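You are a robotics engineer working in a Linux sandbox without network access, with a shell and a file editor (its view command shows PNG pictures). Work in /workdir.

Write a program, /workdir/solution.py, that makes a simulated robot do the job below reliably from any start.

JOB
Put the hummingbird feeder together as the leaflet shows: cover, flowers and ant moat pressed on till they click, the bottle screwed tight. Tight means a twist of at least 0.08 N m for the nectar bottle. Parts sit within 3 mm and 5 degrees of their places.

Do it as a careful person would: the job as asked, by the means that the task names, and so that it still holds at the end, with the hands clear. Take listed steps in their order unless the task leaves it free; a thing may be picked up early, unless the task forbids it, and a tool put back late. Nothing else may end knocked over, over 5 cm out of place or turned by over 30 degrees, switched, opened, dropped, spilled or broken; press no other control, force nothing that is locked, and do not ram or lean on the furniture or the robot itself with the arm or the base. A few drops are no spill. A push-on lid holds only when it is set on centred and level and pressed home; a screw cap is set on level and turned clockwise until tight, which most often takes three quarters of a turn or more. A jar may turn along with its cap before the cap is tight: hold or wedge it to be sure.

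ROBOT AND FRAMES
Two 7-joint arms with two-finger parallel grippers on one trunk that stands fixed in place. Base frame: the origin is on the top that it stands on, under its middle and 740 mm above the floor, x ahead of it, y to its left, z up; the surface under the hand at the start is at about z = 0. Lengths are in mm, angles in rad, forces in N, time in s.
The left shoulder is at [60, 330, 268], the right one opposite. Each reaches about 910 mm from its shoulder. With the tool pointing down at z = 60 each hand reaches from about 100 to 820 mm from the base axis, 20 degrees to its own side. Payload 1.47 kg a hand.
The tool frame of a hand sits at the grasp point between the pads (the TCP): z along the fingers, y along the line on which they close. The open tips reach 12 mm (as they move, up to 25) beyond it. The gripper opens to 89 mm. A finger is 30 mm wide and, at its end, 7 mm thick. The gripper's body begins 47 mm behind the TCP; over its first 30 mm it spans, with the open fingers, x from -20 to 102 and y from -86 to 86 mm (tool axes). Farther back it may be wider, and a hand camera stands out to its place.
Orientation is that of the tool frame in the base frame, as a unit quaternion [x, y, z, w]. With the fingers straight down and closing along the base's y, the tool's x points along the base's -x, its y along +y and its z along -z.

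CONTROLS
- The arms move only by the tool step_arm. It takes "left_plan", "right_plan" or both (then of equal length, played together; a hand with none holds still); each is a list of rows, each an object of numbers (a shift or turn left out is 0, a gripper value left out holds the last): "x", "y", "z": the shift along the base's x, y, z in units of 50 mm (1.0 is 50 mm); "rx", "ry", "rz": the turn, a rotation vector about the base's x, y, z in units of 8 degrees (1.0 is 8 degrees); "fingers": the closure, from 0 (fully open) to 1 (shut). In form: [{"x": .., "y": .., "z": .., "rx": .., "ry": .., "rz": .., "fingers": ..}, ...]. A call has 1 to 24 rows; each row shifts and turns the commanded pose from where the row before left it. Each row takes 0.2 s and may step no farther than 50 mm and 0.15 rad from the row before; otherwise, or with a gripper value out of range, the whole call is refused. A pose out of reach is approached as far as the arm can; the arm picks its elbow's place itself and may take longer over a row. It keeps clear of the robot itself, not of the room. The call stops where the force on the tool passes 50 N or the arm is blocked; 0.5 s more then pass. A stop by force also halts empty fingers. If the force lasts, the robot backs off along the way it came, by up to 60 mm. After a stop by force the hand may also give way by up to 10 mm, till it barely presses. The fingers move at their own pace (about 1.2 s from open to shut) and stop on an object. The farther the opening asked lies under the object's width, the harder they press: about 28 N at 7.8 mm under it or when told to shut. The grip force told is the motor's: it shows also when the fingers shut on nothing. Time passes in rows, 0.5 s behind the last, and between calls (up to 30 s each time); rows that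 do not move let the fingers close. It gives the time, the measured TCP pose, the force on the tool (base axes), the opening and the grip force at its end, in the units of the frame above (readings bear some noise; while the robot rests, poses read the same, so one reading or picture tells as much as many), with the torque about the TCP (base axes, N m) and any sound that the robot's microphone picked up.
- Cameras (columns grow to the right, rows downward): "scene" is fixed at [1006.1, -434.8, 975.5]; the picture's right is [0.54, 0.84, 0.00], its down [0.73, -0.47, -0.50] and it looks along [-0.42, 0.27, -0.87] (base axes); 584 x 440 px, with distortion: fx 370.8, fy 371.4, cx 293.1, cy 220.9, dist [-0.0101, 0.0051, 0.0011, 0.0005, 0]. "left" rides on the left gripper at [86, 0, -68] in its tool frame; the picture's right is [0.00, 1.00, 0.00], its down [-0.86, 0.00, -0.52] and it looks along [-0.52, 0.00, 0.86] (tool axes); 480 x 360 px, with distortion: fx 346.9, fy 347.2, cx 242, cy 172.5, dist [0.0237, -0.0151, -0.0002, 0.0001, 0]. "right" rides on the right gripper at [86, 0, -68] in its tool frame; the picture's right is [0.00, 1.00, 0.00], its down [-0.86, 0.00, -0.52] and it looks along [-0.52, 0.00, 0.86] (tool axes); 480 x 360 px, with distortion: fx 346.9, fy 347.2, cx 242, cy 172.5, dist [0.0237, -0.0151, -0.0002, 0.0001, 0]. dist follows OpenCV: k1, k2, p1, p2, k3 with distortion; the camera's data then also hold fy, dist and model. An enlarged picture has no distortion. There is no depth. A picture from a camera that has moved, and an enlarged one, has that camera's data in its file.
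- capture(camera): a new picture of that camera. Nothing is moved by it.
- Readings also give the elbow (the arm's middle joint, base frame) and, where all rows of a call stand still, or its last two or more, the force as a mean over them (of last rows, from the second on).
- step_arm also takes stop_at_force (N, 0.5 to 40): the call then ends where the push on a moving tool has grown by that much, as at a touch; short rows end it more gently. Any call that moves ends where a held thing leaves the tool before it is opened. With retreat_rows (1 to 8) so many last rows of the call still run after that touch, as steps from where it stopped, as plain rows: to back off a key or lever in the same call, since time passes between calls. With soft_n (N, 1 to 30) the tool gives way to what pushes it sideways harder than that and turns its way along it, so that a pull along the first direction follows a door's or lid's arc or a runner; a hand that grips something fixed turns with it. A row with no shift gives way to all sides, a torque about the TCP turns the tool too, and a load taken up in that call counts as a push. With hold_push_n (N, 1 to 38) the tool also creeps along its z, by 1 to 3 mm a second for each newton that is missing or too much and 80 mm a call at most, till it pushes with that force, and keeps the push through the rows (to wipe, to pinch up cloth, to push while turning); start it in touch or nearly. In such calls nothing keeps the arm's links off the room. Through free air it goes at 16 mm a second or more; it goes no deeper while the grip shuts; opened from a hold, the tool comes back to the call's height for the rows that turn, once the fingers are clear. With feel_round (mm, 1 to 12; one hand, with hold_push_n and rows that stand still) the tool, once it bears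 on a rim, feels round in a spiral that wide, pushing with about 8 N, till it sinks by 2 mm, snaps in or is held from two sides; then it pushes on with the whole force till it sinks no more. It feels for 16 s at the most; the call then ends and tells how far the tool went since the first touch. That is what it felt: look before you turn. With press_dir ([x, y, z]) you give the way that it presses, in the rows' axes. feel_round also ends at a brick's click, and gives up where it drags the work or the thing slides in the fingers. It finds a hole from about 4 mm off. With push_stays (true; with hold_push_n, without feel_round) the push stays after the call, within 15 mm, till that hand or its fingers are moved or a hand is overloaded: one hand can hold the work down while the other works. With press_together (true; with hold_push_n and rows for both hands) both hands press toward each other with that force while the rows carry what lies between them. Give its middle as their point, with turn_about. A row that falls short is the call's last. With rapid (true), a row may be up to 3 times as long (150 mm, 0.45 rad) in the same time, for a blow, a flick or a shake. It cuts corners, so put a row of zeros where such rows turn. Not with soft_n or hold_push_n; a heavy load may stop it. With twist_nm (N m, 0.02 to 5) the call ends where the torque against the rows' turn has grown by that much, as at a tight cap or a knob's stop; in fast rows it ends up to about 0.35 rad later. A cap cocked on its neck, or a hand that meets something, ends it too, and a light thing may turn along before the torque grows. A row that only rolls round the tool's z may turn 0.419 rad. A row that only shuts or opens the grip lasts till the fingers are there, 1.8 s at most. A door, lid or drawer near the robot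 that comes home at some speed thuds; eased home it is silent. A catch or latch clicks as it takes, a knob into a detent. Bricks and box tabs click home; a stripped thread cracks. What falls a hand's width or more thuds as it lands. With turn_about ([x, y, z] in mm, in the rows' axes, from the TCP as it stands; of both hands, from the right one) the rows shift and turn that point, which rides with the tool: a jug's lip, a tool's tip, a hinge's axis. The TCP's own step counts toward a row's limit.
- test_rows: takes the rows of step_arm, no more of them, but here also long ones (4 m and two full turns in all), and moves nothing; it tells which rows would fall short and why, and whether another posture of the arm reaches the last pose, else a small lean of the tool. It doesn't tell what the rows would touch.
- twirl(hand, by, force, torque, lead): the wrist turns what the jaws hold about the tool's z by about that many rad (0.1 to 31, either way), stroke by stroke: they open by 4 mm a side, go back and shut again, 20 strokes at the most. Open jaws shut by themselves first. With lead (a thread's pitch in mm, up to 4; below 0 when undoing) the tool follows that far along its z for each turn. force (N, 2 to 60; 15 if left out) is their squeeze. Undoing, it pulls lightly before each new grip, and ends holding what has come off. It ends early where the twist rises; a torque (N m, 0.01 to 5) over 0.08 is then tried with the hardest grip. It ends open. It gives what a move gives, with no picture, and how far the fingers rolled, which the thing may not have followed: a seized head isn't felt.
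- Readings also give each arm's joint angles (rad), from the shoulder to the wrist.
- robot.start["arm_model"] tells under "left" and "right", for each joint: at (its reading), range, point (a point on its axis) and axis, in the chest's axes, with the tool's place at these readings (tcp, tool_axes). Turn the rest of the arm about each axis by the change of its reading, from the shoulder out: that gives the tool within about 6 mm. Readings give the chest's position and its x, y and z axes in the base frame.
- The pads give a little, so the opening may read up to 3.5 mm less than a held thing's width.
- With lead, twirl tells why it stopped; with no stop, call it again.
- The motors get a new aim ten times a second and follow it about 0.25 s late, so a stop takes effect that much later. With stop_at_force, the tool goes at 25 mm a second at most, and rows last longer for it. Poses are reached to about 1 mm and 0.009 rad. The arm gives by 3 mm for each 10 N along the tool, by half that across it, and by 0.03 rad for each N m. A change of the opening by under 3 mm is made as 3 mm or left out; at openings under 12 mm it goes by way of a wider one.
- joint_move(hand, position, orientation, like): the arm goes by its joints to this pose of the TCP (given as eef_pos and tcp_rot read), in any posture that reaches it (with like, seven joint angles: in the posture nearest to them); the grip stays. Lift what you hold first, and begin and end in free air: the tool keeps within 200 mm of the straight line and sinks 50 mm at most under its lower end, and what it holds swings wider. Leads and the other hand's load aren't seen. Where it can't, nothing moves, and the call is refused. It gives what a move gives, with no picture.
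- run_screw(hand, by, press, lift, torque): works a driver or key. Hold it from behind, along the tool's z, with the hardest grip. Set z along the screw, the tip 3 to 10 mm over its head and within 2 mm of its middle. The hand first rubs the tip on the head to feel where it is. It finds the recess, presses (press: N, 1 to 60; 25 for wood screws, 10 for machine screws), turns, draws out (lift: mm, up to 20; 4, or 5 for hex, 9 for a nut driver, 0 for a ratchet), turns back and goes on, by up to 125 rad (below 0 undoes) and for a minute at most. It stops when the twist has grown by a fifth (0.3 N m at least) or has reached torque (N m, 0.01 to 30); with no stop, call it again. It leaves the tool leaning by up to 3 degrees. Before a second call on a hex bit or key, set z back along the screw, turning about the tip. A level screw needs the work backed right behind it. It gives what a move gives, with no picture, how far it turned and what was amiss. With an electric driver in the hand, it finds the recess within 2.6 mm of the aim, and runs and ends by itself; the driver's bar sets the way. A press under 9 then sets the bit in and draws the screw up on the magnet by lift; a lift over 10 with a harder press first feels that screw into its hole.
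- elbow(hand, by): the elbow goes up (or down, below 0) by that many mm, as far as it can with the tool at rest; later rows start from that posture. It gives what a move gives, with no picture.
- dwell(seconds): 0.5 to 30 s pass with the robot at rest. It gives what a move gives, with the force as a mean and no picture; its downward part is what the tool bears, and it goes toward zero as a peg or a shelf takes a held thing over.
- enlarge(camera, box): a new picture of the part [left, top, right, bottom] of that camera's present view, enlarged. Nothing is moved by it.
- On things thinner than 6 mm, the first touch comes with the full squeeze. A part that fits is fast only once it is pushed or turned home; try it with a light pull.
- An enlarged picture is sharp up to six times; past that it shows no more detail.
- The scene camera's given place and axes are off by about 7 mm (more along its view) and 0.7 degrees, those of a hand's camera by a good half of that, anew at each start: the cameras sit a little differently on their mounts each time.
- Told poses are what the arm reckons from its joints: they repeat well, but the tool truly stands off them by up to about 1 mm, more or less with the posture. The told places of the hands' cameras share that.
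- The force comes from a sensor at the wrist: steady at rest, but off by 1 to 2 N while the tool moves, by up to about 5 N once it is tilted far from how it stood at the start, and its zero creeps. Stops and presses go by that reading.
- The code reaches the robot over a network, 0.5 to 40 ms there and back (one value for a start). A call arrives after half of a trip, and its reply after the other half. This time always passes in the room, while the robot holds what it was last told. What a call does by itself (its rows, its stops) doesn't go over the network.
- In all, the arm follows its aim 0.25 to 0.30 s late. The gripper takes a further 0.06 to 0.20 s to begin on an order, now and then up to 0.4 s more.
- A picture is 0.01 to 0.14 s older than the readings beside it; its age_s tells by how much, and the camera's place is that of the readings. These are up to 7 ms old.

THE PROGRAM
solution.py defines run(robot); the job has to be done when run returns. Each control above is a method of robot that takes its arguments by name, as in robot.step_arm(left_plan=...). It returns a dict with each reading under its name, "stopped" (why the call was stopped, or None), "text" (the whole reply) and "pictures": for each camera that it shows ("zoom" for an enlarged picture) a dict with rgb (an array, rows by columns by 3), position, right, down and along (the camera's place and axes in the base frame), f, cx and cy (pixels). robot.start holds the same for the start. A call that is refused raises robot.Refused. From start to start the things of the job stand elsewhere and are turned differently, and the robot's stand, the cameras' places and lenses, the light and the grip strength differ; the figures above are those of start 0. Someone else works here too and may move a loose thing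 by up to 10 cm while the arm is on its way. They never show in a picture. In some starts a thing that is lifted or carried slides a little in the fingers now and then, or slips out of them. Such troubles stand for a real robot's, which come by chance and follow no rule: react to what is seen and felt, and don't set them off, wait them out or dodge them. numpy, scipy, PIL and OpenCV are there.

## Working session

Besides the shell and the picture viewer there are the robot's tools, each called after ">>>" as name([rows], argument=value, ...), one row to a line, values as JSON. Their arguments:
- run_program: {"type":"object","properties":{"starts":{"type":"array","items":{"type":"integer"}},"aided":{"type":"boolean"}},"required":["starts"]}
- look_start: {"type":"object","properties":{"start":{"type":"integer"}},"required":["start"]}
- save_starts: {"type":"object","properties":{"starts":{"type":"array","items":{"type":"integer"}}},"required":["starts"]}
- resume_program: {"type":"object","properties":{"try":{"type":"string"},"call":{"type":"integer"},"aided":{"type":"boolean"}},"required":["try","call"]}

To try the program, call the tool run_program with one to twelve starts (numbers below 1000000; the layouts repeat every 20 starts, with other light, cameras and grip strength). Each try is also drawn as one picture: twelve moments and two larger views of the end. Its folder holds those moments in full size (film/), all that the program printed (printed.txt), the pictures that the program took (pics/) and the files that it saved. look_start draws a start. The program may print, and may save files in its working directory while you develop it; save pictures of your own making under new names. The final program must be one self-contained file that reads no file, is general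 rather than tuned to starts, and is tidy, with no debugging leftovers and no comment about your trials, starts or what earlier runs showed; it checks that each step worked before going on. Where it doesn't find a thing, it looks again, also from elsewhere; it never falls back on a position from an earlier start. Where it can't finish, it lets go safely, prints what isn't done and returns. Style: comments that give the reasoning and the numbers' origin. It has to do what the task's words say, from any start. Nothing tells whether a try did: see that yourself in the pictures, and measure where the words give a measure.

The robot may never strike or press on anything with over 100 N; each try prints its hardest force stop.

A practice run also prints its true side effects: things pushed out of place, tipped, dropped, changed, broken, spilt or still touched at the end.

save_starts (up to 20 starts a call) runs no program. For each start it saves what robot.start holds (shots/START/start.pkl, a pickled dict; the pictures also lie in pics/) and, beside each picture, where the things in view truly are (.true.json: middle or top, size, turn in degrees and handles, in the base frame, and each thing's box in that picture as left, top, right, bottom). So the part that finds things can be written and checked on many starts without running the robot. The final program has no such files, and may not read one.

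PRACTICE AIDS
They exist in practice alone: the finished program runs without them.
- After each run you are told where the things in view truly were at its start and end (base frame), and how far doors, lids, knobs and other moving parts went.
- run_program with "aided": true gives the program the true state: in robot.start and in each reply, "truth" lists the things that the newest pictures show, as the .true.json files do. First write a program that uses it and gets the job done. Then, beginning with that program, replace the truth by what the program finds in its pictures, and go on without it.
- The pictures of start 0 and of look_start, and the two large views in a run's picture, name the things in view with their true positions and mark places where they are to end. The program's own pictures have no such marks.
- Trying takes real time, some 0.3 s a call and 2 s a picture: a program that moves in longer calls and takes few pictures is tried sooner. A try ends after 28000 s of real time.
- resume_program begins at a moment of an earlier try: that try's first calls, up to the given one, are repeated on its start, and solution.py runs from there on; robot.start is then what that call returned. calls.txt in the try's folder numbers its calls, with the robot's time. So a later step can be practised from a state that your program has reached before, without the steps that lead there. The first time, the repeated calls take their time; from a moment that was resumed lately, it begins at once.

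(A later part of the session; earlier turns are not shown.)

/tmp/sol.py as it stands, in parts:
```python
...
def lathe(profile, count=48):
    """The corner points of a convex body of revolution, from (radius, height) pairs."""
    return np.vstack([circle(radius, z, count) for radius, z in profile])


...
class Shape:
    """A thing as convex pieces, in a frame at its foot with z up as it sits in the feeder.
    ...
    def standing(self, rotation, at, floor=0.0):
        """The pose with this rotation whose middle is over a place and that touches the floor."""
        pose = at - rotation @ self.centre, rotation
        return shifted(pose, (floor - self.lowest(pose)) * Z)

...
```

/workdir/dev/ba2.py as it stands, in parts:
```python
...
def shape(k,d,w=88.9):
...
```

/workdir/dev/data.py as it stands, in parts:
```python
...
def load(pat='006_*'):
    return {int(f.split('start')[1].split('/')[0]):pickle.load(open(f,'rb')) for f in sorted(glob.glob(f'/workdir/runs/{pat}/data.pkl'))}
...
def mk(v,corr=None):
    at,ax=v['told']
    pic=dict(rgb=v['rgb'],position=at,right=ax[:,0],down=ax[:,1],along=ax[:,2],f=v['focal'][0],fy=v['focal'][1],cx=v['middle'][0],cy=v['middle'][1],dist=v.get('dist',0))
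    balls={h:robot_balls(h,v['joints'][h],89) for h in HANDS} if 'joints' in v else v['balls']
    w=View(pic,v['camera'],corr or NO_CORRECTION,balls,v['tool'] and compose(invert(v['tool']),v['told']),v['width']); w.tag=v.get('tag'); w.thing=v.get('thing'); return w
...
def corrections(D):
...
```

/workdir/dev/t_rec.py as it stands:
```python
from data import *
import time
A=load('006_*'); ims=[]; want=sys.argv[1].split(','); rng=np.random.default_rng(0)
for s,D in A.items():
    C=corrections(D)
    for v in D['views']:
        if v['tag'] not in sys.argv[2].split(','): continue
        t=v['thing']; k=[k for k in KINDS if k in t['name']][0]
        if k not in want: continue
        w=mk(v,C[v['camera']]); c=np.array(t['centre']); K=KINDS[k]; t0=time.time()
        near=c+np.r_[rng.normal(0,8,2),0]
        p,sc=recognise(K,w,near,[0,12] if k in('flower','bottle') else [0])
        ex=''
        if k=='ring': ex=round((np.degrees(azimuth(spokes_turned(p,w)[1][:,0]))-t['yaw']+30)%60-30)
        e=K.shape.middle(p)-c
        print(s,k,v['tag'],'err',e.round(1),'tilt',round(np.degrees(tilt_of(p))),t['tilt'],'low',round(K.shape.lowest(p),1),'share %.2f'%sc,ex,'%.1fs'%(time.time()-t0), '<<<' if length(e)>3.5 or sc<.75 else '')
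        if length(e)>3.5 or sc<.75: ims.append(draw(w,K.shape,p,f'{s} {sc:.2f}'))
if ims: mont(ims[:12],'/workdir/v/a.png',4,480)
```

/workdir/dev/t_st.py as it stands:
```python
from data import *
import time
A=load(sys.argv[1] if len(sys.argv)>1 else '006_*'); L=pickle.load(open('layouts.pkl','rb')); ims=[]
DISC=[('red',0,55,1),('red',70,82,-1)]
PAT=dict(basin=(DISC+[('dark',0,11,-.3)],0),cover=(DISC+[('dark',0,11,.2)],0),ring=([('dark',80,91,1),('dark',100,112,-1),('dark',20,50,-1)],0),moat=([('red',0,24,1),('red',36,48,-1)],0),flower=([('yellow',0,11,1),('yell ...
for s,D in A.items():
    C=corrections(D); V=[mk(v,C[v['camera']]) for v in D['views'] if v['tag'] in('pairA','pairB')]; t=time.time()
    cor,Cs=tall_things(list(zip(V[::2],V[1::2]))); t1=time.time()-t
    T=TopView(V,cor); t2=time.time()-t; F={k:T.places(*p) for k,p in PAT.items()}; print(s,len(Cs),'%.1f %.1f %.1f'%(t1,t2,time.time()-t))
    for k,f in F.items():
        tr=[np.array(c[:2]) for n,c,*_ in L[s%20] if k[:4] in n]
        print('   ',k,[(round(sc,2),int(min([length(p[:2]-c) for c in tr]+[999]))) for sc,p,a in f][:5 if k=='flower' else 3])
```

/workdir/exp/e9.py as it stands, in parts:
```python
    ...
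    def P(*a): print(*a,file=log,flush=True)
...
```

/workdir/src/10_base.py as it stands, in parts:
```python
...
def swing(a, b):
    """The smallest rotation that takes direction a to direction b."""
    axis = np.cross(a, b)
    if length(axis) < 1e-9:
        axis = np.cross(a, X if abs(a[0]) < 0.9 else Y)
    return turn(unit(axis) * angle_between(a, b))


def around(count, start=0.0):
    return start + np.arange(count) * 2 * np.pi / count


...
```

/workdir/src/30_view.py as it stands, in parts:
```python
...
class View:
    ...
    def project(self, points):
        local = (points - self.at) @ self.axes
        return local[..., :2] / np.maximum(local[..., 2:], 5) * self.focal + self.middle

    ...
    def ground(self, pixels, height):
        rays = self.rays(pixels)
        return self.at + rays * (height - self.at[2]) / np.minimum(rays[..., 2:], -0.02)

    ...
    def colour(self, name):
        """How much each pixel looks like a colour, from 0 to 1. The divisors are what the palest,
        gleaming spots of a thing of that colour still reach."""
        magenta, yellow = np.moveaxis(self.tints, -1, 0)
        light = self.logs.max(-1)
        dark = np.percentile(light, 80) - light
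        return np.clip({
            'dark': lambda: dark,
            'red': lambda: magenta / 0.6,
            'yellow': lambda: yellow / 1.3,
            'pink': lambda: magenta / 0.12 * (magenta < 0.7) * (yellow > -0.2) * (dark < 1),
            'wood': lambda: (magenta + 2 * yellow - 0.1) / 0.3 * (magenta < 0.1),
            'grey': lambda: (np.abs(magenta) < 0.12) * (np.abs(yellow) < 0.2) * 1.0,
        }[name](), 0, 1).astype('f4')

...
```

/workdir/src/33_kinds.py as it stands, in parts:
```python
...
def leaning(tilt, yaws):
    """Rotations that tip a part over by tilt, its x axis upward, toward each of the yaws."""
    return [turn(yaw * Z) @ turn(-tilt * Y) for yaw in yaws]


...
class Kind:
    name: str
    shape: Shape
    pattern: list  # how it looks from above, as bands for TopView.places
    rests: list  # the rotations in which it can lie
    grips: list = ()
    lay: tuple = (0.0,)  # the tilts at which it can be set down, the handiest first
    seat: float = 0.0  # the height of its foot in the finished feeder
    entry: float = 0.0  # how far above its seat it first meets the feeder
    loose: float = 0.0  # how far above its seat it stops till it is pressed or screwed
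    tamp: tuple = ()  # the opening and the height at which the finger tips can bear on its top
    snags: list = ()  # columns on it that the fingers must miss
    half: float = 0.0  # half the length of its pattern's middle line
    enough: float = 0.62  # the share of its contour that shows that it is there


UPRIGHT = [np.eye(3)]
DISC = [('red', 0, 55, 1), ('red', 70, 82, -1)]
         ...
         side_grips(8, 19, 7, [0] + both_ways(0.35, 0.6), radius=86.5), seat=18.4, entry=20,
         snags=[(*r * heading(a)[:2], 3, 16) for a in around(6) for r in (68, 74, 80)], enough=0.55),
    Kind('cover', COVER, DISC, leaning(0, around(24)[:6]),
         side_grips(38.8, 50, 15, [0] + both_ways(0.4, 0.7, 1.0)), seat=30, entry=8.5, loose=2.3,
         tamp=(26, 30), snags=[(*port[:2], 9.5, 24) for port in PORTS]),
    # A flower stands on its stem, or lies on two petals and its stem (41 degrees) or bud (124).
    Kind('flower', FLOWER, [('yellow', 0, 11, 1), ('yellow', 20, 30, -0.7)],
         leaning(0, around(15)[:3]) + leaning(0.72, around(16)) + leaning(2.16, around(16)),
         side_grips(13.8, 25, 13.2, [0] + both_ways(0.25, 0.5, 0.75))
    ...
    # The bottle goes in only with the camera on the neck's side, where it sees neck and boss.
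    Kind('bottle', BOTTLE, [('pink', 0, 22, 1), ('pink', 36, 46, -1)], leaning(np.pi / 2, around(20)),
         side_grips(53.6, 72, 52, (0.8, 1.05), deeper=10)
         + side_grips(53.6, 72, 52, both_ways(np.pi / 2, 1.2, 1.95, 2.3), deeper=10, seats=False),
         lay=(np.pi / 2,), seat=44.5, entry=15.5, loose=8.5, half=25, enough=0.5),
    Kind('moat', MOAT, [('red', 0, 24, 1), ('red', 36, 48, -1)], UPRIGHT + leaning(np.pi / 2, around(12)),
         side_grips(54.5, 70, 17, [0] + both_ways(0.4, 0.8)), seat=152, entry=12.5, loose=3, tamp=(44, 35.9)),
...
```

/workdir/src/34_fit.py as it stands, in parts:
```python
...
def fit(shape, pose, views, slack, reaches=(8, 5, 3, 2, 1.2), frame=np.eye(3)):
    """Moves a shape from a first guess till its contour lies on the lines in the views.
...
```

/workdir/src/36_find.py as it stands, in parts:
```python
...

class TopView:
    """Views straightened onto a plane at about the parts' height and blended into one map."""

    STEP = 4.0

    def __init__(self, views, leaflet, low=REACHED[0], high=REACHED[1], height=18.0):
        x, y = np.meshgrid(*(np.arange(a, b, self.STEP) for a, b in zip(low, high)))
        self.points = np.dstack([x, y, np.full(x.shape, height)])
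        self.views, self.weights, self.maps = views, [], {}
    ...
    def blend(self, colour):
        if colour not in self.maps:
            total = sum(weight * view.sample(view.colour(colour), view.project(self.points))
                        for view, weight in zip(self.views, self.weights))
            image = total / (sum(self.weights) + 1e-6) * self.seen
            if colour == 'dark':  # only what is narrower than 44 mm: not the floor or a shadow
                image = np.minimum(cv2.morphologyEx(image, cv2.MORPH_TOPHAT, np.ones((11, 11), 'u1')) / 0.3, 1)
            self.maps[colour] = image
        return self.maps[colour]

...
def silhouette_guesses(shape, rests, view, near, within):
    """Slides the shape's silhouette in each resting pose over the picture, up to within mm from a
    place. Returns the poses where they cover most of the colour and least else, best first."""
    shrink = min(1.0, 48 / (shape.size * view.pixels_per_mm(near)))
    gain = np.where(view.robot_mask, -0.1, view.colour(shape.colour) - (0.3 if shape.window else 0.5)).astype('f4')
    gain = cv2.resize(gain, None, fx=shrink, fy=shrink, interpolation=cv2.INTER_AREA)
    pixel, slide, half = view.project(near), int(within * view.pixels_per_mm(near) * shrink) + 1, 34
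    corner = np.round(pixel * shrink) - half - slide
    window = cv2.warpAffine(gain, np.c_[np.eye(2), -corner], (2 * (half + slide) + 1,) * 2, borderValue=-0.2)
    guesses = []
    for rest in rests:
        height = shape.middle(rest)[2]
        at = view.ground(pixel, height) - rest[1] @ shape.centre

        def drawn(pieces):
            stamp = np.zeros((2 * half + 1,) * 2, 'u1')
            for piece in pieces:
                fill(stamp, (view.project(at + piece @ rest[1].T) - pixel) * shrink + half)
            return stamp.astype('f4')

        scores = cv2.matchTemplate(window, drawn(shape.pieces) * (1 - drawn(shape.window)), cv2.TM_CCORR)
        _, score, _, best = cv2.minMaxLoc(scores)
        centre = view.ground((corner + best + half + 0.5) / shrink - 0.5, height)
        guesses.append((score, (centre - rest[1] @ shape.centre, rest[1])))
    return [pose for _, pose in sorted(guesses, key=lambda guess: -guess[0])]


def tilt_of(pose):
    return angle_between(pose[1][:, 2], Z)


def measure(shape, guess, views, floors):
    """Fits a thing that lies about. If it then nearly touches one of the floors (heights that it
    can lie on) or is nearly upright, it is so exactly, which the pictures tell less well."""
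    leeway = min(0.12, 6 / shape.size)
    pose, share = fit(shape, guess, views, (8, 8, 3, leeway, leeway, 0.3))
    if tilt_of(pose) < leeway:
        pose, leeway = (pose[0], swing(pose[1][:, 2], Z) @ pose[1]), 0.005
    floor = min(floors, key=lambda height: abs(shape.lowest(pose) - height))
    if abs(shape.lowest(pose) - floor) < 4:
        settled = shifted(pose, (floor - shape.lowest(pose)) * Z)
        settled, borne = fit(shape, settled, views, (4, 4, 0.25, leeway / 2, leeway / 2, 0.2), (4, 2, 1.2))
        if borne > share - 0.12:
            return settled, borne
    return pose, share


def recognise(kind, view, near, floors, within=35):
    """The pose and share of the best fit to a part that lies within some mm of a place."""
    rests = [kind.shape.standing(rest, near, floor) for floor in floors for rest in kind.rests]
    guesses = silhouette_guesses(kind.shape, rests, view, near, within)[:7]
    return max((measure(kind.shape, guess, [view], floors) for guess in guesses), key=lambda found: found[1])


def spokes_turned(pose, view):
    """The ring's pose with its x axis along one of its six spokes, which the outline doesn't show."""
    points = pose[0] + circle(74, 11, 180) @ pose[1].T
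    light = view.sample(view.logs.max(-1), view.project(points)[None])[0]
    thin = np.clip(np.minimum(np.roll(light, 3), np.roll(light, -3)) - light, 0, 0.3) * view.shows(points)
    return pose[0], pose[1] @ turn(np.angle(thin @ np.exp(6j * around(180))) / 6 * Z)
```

```bash
cd /workdir; python3 - <<'E'
p='src/36_find.py'; s=open(p).read()
a=s.index("    rests = [kind.shape.standing(rest"); b=s.index("    return max((measure(")
s=s[:a]+'''    guesses = [guess for floor in floors for rests in kind.rests for guess in silhouette_guesses(
        kind.shape, [kind.shape.standing(rest, near, floor) for rest in rests], view, near, within)[:kind.tries]]
'''+s[b:]
open(p,'w').write(s)
p='src/33_kinds.py'; s=open(p).read()
s=s.replace("    rests: list  # the rotations in which it can lie","    rests: list  # for each way in which it can lie, its rotations at several yaws")
s=s.replace("UPRIGHT = [np.eye(3)]","UPRIGHT = [[np.eye(3)]]")
s=s.replace("leaning(0, around(24)[:6]),","[leaning(0, around(24)[:6])],")
s=s.replace("leaning(0, around(15)[:3]) + leaning(0.72, around(16)) + leaning(2.16, around(16)),","[leaning(0, around(15)[:3]), leaning(0.72, around(16)), leaning(2.16, around(16))],")
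s=s.replace("leaning(np.pi / 2, around(20)),","[leaning(np.pi / 2, around(20))],")
s=s.replace("UPRIGHT + leaning(np.pi / 2, around(12)),","UPRIGHT + [leaning(np.pi / 2, around(12))],")
s=s.replace("    enough: float = 0.62","    tries: int = 3  # how many of the best-covering yaws are worth a fit\n    enough: float = 0.62")
s=s.replace("tamp=(26, 30),","tamp=(26, 30), tries=6,").replace("half=25, enough=0.5","half=25, tries=5, enough=0.5")
open(p,'w').write(s)
E
cd dev; python3 t_rec.py flower wide,close | awk '/<<</{print} {n++} END{print n}';  python3 t_rec.py basin,ring,cover,moat wide,close | awk '/<<<|ring/{print} {n++} END{print n}'; cat ../runs/006_start0/printed.txt | head
```

```text
16 flower wide err [-0.1  1.5 -4.3] tilt 0 0 low -3.6 share 0.99  0.9s <<<
19 flower close err [-4.7 -7.9 -8.9] tilt 41 41 low 2.8 share 0.74  1.0s <<<
3 flower close err [-5.2  1.9 -7.9] tilt 137 41 low 3.6 share 0.93  0.9s <<<
65
0 ring wide err [-0.9 -0.2 -1. ] tilt 0 0 low -0.1 share 0.99 0 0.1s 
0 ring close err [-0.6 -0.3 -1.1] tilt 0 0 low -0.3 share 0.99 0 0.1s 
0 ring close err [-0.4 -0.1 -1.1] tilt 0 0 low -0.3 share 1.00 0 0.1s 
12 ring wide err [ 1.1  0.  -2.3] tilt 0 0 low -1.4 share 0.92 -1 0.1s 
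12 ring close err [ 1.5  0.2 -1. ] tilt 0 0 low -0.2 share 0.93 -1 0.1s 
12 ring close err [ 1.1  0.2 -1.1] tilt 0 0 low -0.3 share 1.00 -1 0.1s 
16 ring wide err [-0.6  0.4 -1. ] tilt 0 0 low -0.1 share 0.88 -2 0.1s 
16 ring close err [-0.4  0.2 -1. ] tilt 0 0 low -0.1 share 0.99 -1 0.1s 
16 ring close err [-1.3 -0.2 -1. ] tilt 0 0 low -0.2 share 1.00 -1 0.1s 
19 basin close err [-0.7 -1.7 -0.8] tilt 0 0 low -0.0 share 0.75  0.1s <<<
19 ring wide err [-1.4  0.9 -1. ] tilt 0 0 low -0.2 share 0.97 0 0.1s 
19 ring close err [-1.3  0.9 -1. ] tilt 0 0 low -0.2 share 0.99 0 0.1s 
19 ring close err [-0.9  1.4 -1. ] tilt 0 0 low -0.2 share 0.99 0 0.1s 
3 basin wide err [-0.6 -1.3 -0.8] tilt 0 0 low -0.0 share 0.71  0.1s <<<
3 ring wide err [-27.5   6.1  -0.9] tilt 0 0 low 0.0 share 0.27 9 0.1s <<<
3 ring close err [-29.2  10.   -0.9] tilt 0 0 low -0.0 share 0.24 -9 0.1s <<<
3 moat close err [-47.1  27.2  -0. ] tilt 0 0 low -0.0 share 1.00  0.2s <<<
8 ring wide err [-1.6  1.6 -0.9] tilt 0 0 low -0.0 share 1.00 0 0.1s 
8 ring close err [-1.5  1.3 -0.9] tilt 0 0 low -0.0 share 1.00 0 0.1s 
8 ring close err [-0.7  2.4 -0.8] tilt 0 0 low 0.0 share 1.00 1 0.1s 
89
plastic flower [ -26. -193.   13.] left 0 the left hand finds no way there
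nectar bottle [  43. -188.   29.] left 0 the left hand finds no way there
```

```bash
cd /workdir/dev; cp ../v/a.png ../v/b.png; python3 t_rec.py flower wide,close >/dev/null; python3 - <<'E'
import cv2,numpy as np
a=cv2.imread('/workdir/v/a.png');b=cv2.imread('/workdir/v/b.png')
w=max(a.shape[1],b.shape[1]); P=lambda x:np.pad(x,((0,0),(0,w-x.shape[1]),(0,0)))
cv2.imwrite('/workdir/v/a.png',np.vstack([P(a),P(b)]))
E
```

```text
(no output)
```

View /workdir/v/a.png

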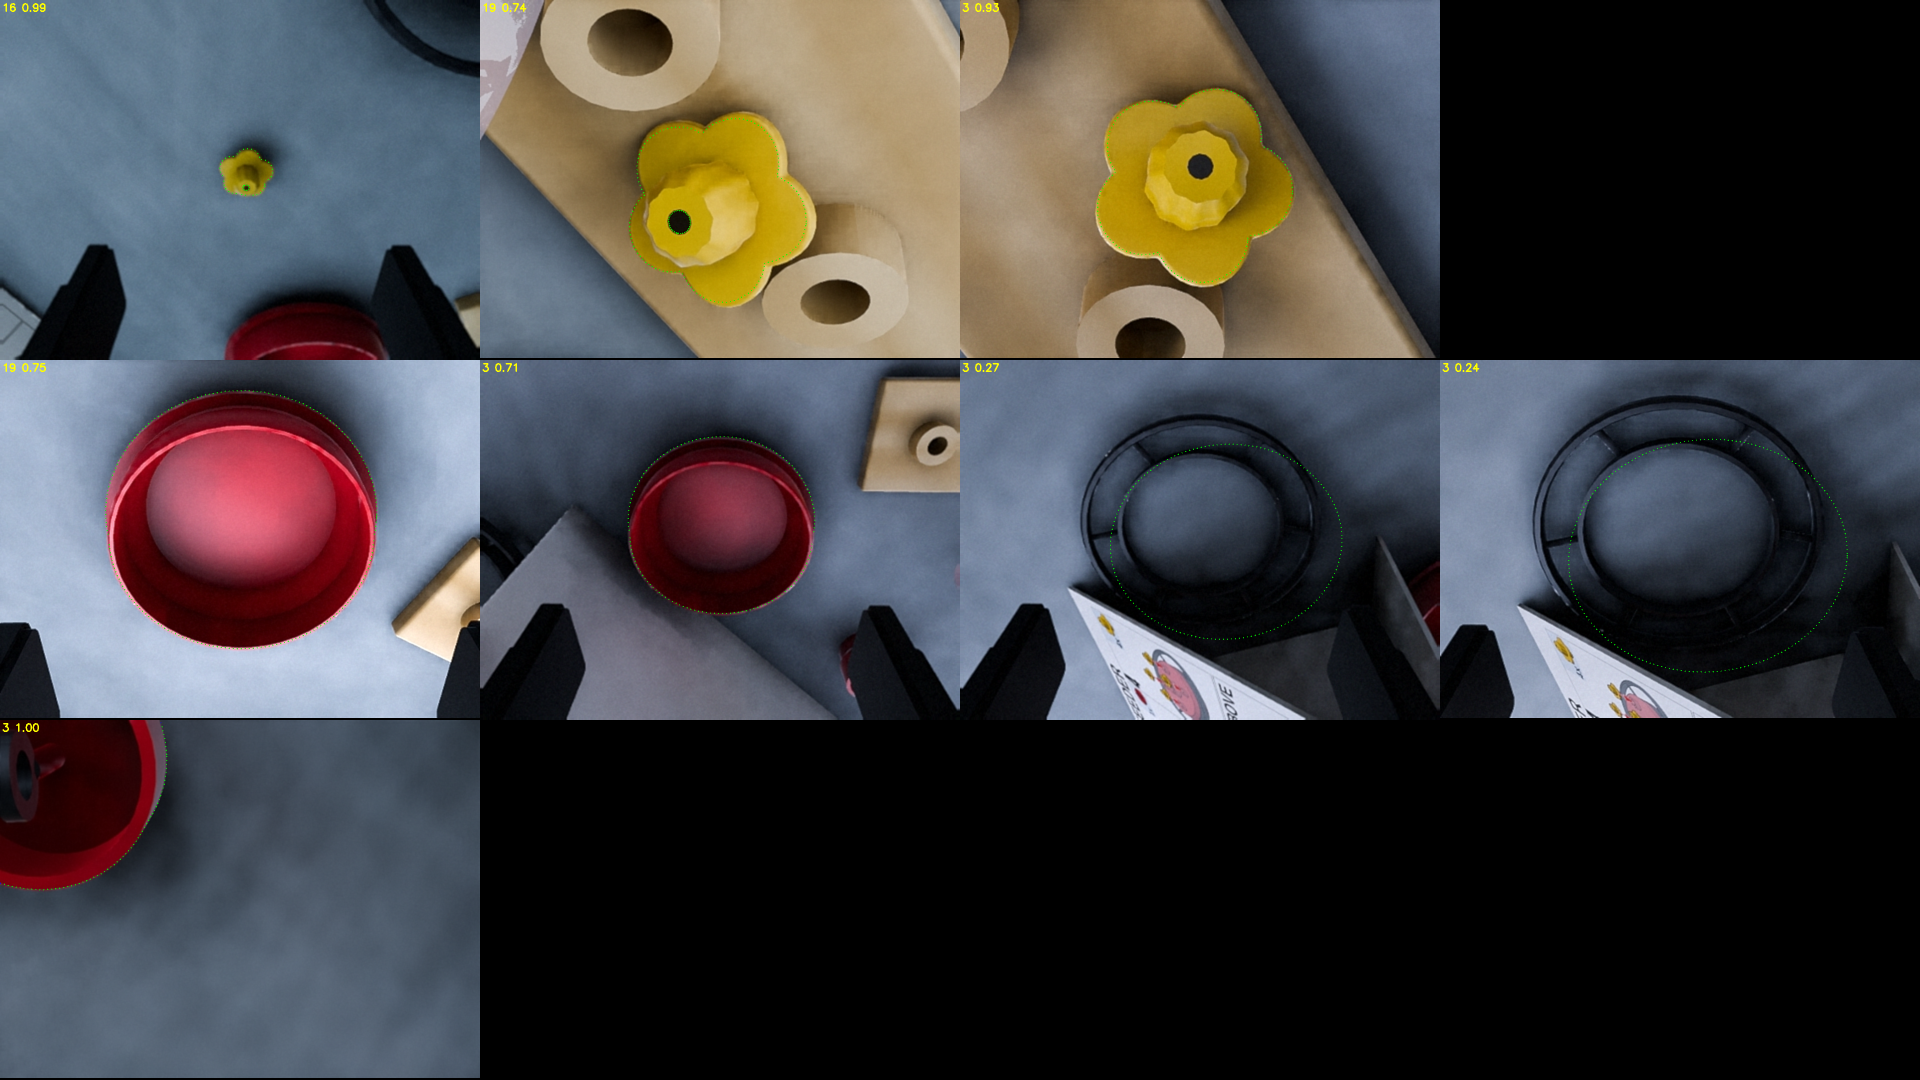

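```bash
cd /workdir; python3 - <<'E'
p='src/36_find.py'; s=open(p).read()
a=s.index("def measure("); b=s.index("def spokes_turned")
s=s[:a]+'''def measure(shape, guess, views, floors):
    """Fits a thing that lies about. floors(place) gives the heights that it can lie on there.

    One picture tells distance and a slight tilt poorly, so the thing is taken to touch a floor, and
    to be upright if it nearly is, unless that fits clearly worse."""
    leeway = min(0.12, 6 / shape.size)
    pose, share = fit(shape, guess, views, (8, 8, 3, leeway, leeway, 0.3))
    found, middle, rotation = [(pose, share - 0.15)], shape.middle(pose), pose[1]
    if tilt_of(pose) < leeway:
        rotation, leeway = swing(rotation[:, 2], Z) @ rotation, 0.005
    for floor in floors(middle):
        height = shape.middle(shape.standing(rotation, middle, floor))[2]
        settled = shape.standing(rotation, views[-1].ground(views[-1].project(middle), height), floor)
        found.append(fit(shape, settled, views, (4, 4, 0.2, leeway / 3, leeway / 3, 0.2), (4, 2, 1.2)))
    return max(found, key=lambda each: each[1])


def recognise(kind, view, near, floors, within=35):
    """The pose and share of the best fit to a part that lies within some mm of a place."""
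    guesses = []
    for rests in kind.rests:
        poses = [kind.shape.standing(rest, near, max(floors(near))) for rest in rests]
        guesses += silhouette_guesses(kind.shape, poses, view, near, within)[:kind.tries]
    return max((measure(kind.shape, guess, [view], floors) for guess in guesses), key=lambda each: each[1])


'''+s[b:]
s=s.replace("""            if colour == 'dark':  # only what is narrower than 44 mm: not the floor or a shadow
                image = np.minimum(cv2.morphologyEx(image, cv2.MORPH_TOPHAT, np.ones((11, 11), 'u1')) / 0.3, 1)
            self.maps[colour] = image
""","""            self.maps[colour] = dark_lines(image) if colour == 'dark' else image
""")
s=s.replace('''class TopView:''','''def dark_lines(dark):
    """Of a map of darkness with pixels of about 4 mm, what is narrow: not the floor or a shadow."""
    return np.minimum(cv2.morphologyEx(dark, cv2.MORPH_TOPHAT, np.ones((11, 11), 'u1')) / 0.1, 1)


class TopView:''')
s=s.replace("""    gain = np.where(view.robot_mask, -0.1, view.colour(shape.colour) - (0.3 if shape.window else 0.5)).astype('f4')
    gain = cv2.resize(gain, None, fx=shrink, fy=shrink, interpolation=cv2.INTER_AREA)
""","""    colour, hidden = (cv2.resize(image, None, fx=shrink, fy=shrink, interpolation=cv2.INTER_AREA)
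                      for image in (view.colour(shape.colour), view.robot_mask))
    gain = np.where(hidden, -0.1, (dark_lines(colour) if shape.colour == 'dark' else colour) - 0.5).astype('f4')
""")
open(p,'w').write(s)
p='src/30_view.py'; s=open(p).read()
s=s.replace("'dark': lambda: dark,","'dark': lambda: dark / 3,")
open(p,'w').write(s)
p='src/33_kinds.py'; s=open(p).read()
s=s.replace("enough: float = 0.62","enough: float = 0.55").replace(", enough=0.55)",")")
open(p,'w').write(s)
E
cd dev; sed -i "s/\[0,12\] if k in('flower','bottle') else \[0\])/lambda at:[round(t['foot_top_z'][1]-(25 if k=='flower' else 54))\/\/10*12] if k in('flower','bottle') else [0])/" t_rec.py;  python3 t_rec.py flower,bottle wide,close | awk '/<<</{print} {n++} END{print n}';  python3 t_rec.py basin,ring,cover,moat wide,close | awk '/<<</{print} {n++} END{print n}'; python3 t_st.py | grep -E "ring|basin"
```

```text
19 flower close err [ 1.7 -0.5 -0.7] tilt 125 41 low 11.7 share 0.60  0.5s <<<
3 flower wide err [ 4.5 -2.1 11.2] tilt 121 41 low 23.9 share 0.69  0.4s <<<
3 flower close err [ 3.8 -4.7 12.3] tilt 0 41 low 24.0 share 0.49  0.5s <<<
3 flower close err [-3.6 -6.9 12. ] tilt 39 41 low 24.0 share 0.44  0.5s <<<
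77
0 basin wide err [ 0.8 -0.8 -1.9] tilt 2 0 low -2.7 share 0.75  0.1s <<<
16 basin close err [ 0.9  0.1 -1.7] tilt 2 0 low -3.0 share 0.73  0.1s <<<
19 basin close err [-0.7 -1.7 -0.8] tilt 0 0 low -0.0 share 0.75  0.1s <<<
3 basin wide err [-0.6 -1.3 -0.8] tilt 0 0 low -0.0 share 0.71  0.1s <<<
3 ring wide err [-0.9 -0.4 -0.9] tilt 0 0 low -0.0 share 0.72 -1 0.1s <<<
3 moat close err [-47.1  27.3  -0. ] tilt 0 0 low -0.0 share 1.00  0.2s <<<
3 basin wide err [-1.  -0.4 -0.8] tilt 0 0 low -0.0 share 0.75  0.1s <<<
89
    basin [(0.92, 2), (0.72, 443), (0.32, 206)]
    ring [(0.89, 8), (0.38, 715), (0.25, 582)]
    basin [(0.89, 3), (0.71, 456), (0.23, 171)]
    ring [(0.95, 3), (0.29, 815), (0.23, 930)]
    basin [(0.89, 1), (0.65, 528), (0.36, 189)]
    ring [(0.85, 3), (0.31, 651), (0.29, 996)]
    basin [(0.88, 4), (0.63, 473), (0.24, 282)]
    ring [(0.9, 2), (0.44, 814), (0.33, 948)]
    basin [(0.87, 3), (0.63, 458), (0.31, 193)]
    ring [(0.66, 8), (0.26, 848), (0.24, 934)]
    basin [(0.87, 5), (0.64, 274), (0.25, 267)]
    ring [(0.91, 6), (0.35, 658), (0.33, 878)]
```

```bash
cd /workdir; sed -i "s|'yellow': lambda: yellow / 1.3,|'yellow': lambda: (np.minimum(-magenta, yellow) - 0.1) / 0.45,|" src/30_view.py; cd dev; sed -i "s/\[round(t\['foot_top_z'\]\[1\]-(25 if k=='flower' else 54))\/\/10\*12\]/[12 if c[2]-(13 if k=='flower' else 27)>8 else 0]/" t_rec.py;  python3 t_rec.py flower wide,close | awk '/<<</{print} {n++; for(i=1;i<NF;i++) if($i=="share") s=s" "$(i+1)} END{print n, s}';  python3 t_st.py | grep -E "flower"
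cat > t_bas.py <<'E'
from data import *
from scipy.optimize import minimize
A=load('006_*'); V=[]
for s,D in A.items():
    C=corrections(D)
    for v in D['views']:
        if v['tag'] in('close',) and 'basin' in v['thing']['name']: V.append((mk(v,C[v['camera']]),np.array(v['thing']['centre'])*(1,1,0)))
print(len(V))
def ev(x,pr=False):
    sh=Shape('red',[lathe([(49,0),(x[0],x[1]),(x[0],18.4)]),lathe([(x[2],18),(x[2],x[3])])])
    R=[fit(sh,(c,np.eye(3)),[v],(4,4,.1,.001,.001,.1),(3,2,1.2)) for v,c in V]
    if pr: print(np.round([r[1] for r in R],2),np.round(np.mean([r[0][0]-c for r,(v,c) in zip(R,V)],0),2))
    return -np.mean([r[1] for r in R])
x=np.array([64.7,14,58.85,38.4]); ev(x,1); best=ev(x)
for it in range(3):
  for i,st in enumerate((.3,1.5,.3,.6)):
    for sg in(1,-1):
        while True:
            y=x.copy(); y[i]+=sg*st/(1+it*.5); e=ev(y)
            if e<best-1e-3: best,x=e,y
            else: break
  print(x,best)
ev(x,1)
E
python3 t_bas.py
```

```text
19 flower close err [-0.1 -4.2 -4.5] tilt 131 41 low 7.6 share 0.69  0.6s <<<
65  0.99 0.99 0.99 0.98 0.97 0.85 0.93 0.98 1.00 1.00 1.00 0.98 1.00 1.00 0.90 1.00 1.00 1.00 0.99 0.97 0.98 0.98 0.96 1.00 0.99 0.99 0.86 0.99 0.99 1.00 1.00 1.00 1.00 1.00 1.00 1.00 1.00 0.99 0.96 0.69 0.99 0.94 0.99 0.99 0.95 0.79 0.95 0.99 0.99 1.00 0.95 0.99 0.99 1.00 0.96 1.00 1.00 1.00 1.00 0.95 1.00 1.00 0.88 0.99 1.00
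    flower [(0.81, 7), (0.73, 121), (0.71, 9), (0.58, 8), (0.15, 99)]
    flower [(0.96, 5), (0.93, 2), (0.9, 4), (0.9, 2), (0.22, 284)]
    flower [(0.82, 8), (0.77, 4), (0.74, 5), (0.61, 2), (0.22, 39)]
    flower [(0.96, 4), (0.96, 7), (0.95, 4), (0.89, 1), (0.19, 24)]
    flower [(0.88, 1), (0.85, 6), (0.83, 4), (0.79, 8), (0.32, 52)]
    flower [(0.99, 2), (0.98, 1), (0.92, 3), (0.78, 4), (0.39, 281)]
24
[0.92 0.98 0.82 0.87 1.   0.98 0.97 0.99 0.89 0.69 0.95 1.   0.88 0.99 0.75 0.7  0.83 0.9  0.82 0.93 0.95 0.91 0.88 0.81] [-0.14 -0.13 -0.  ]
[64.1  14.   58.85 38.4 ] -0.9200681613141576
[64.1  14.   58.85 38.4 ] -0.9200681613141576
[64.1  14.   58.85 38.4 ] -0.9200681613141576
[0.96 0.97 0.88 0.96 0.84 0.98 0.98 1.   0.85 0.73 0.99 1.   0.98 0.99 0.9  0.79 0.8  0.84 0.85 0.93 0.99 0.95 0.98 0.95] [-0.1  -0.08  0.01]
```

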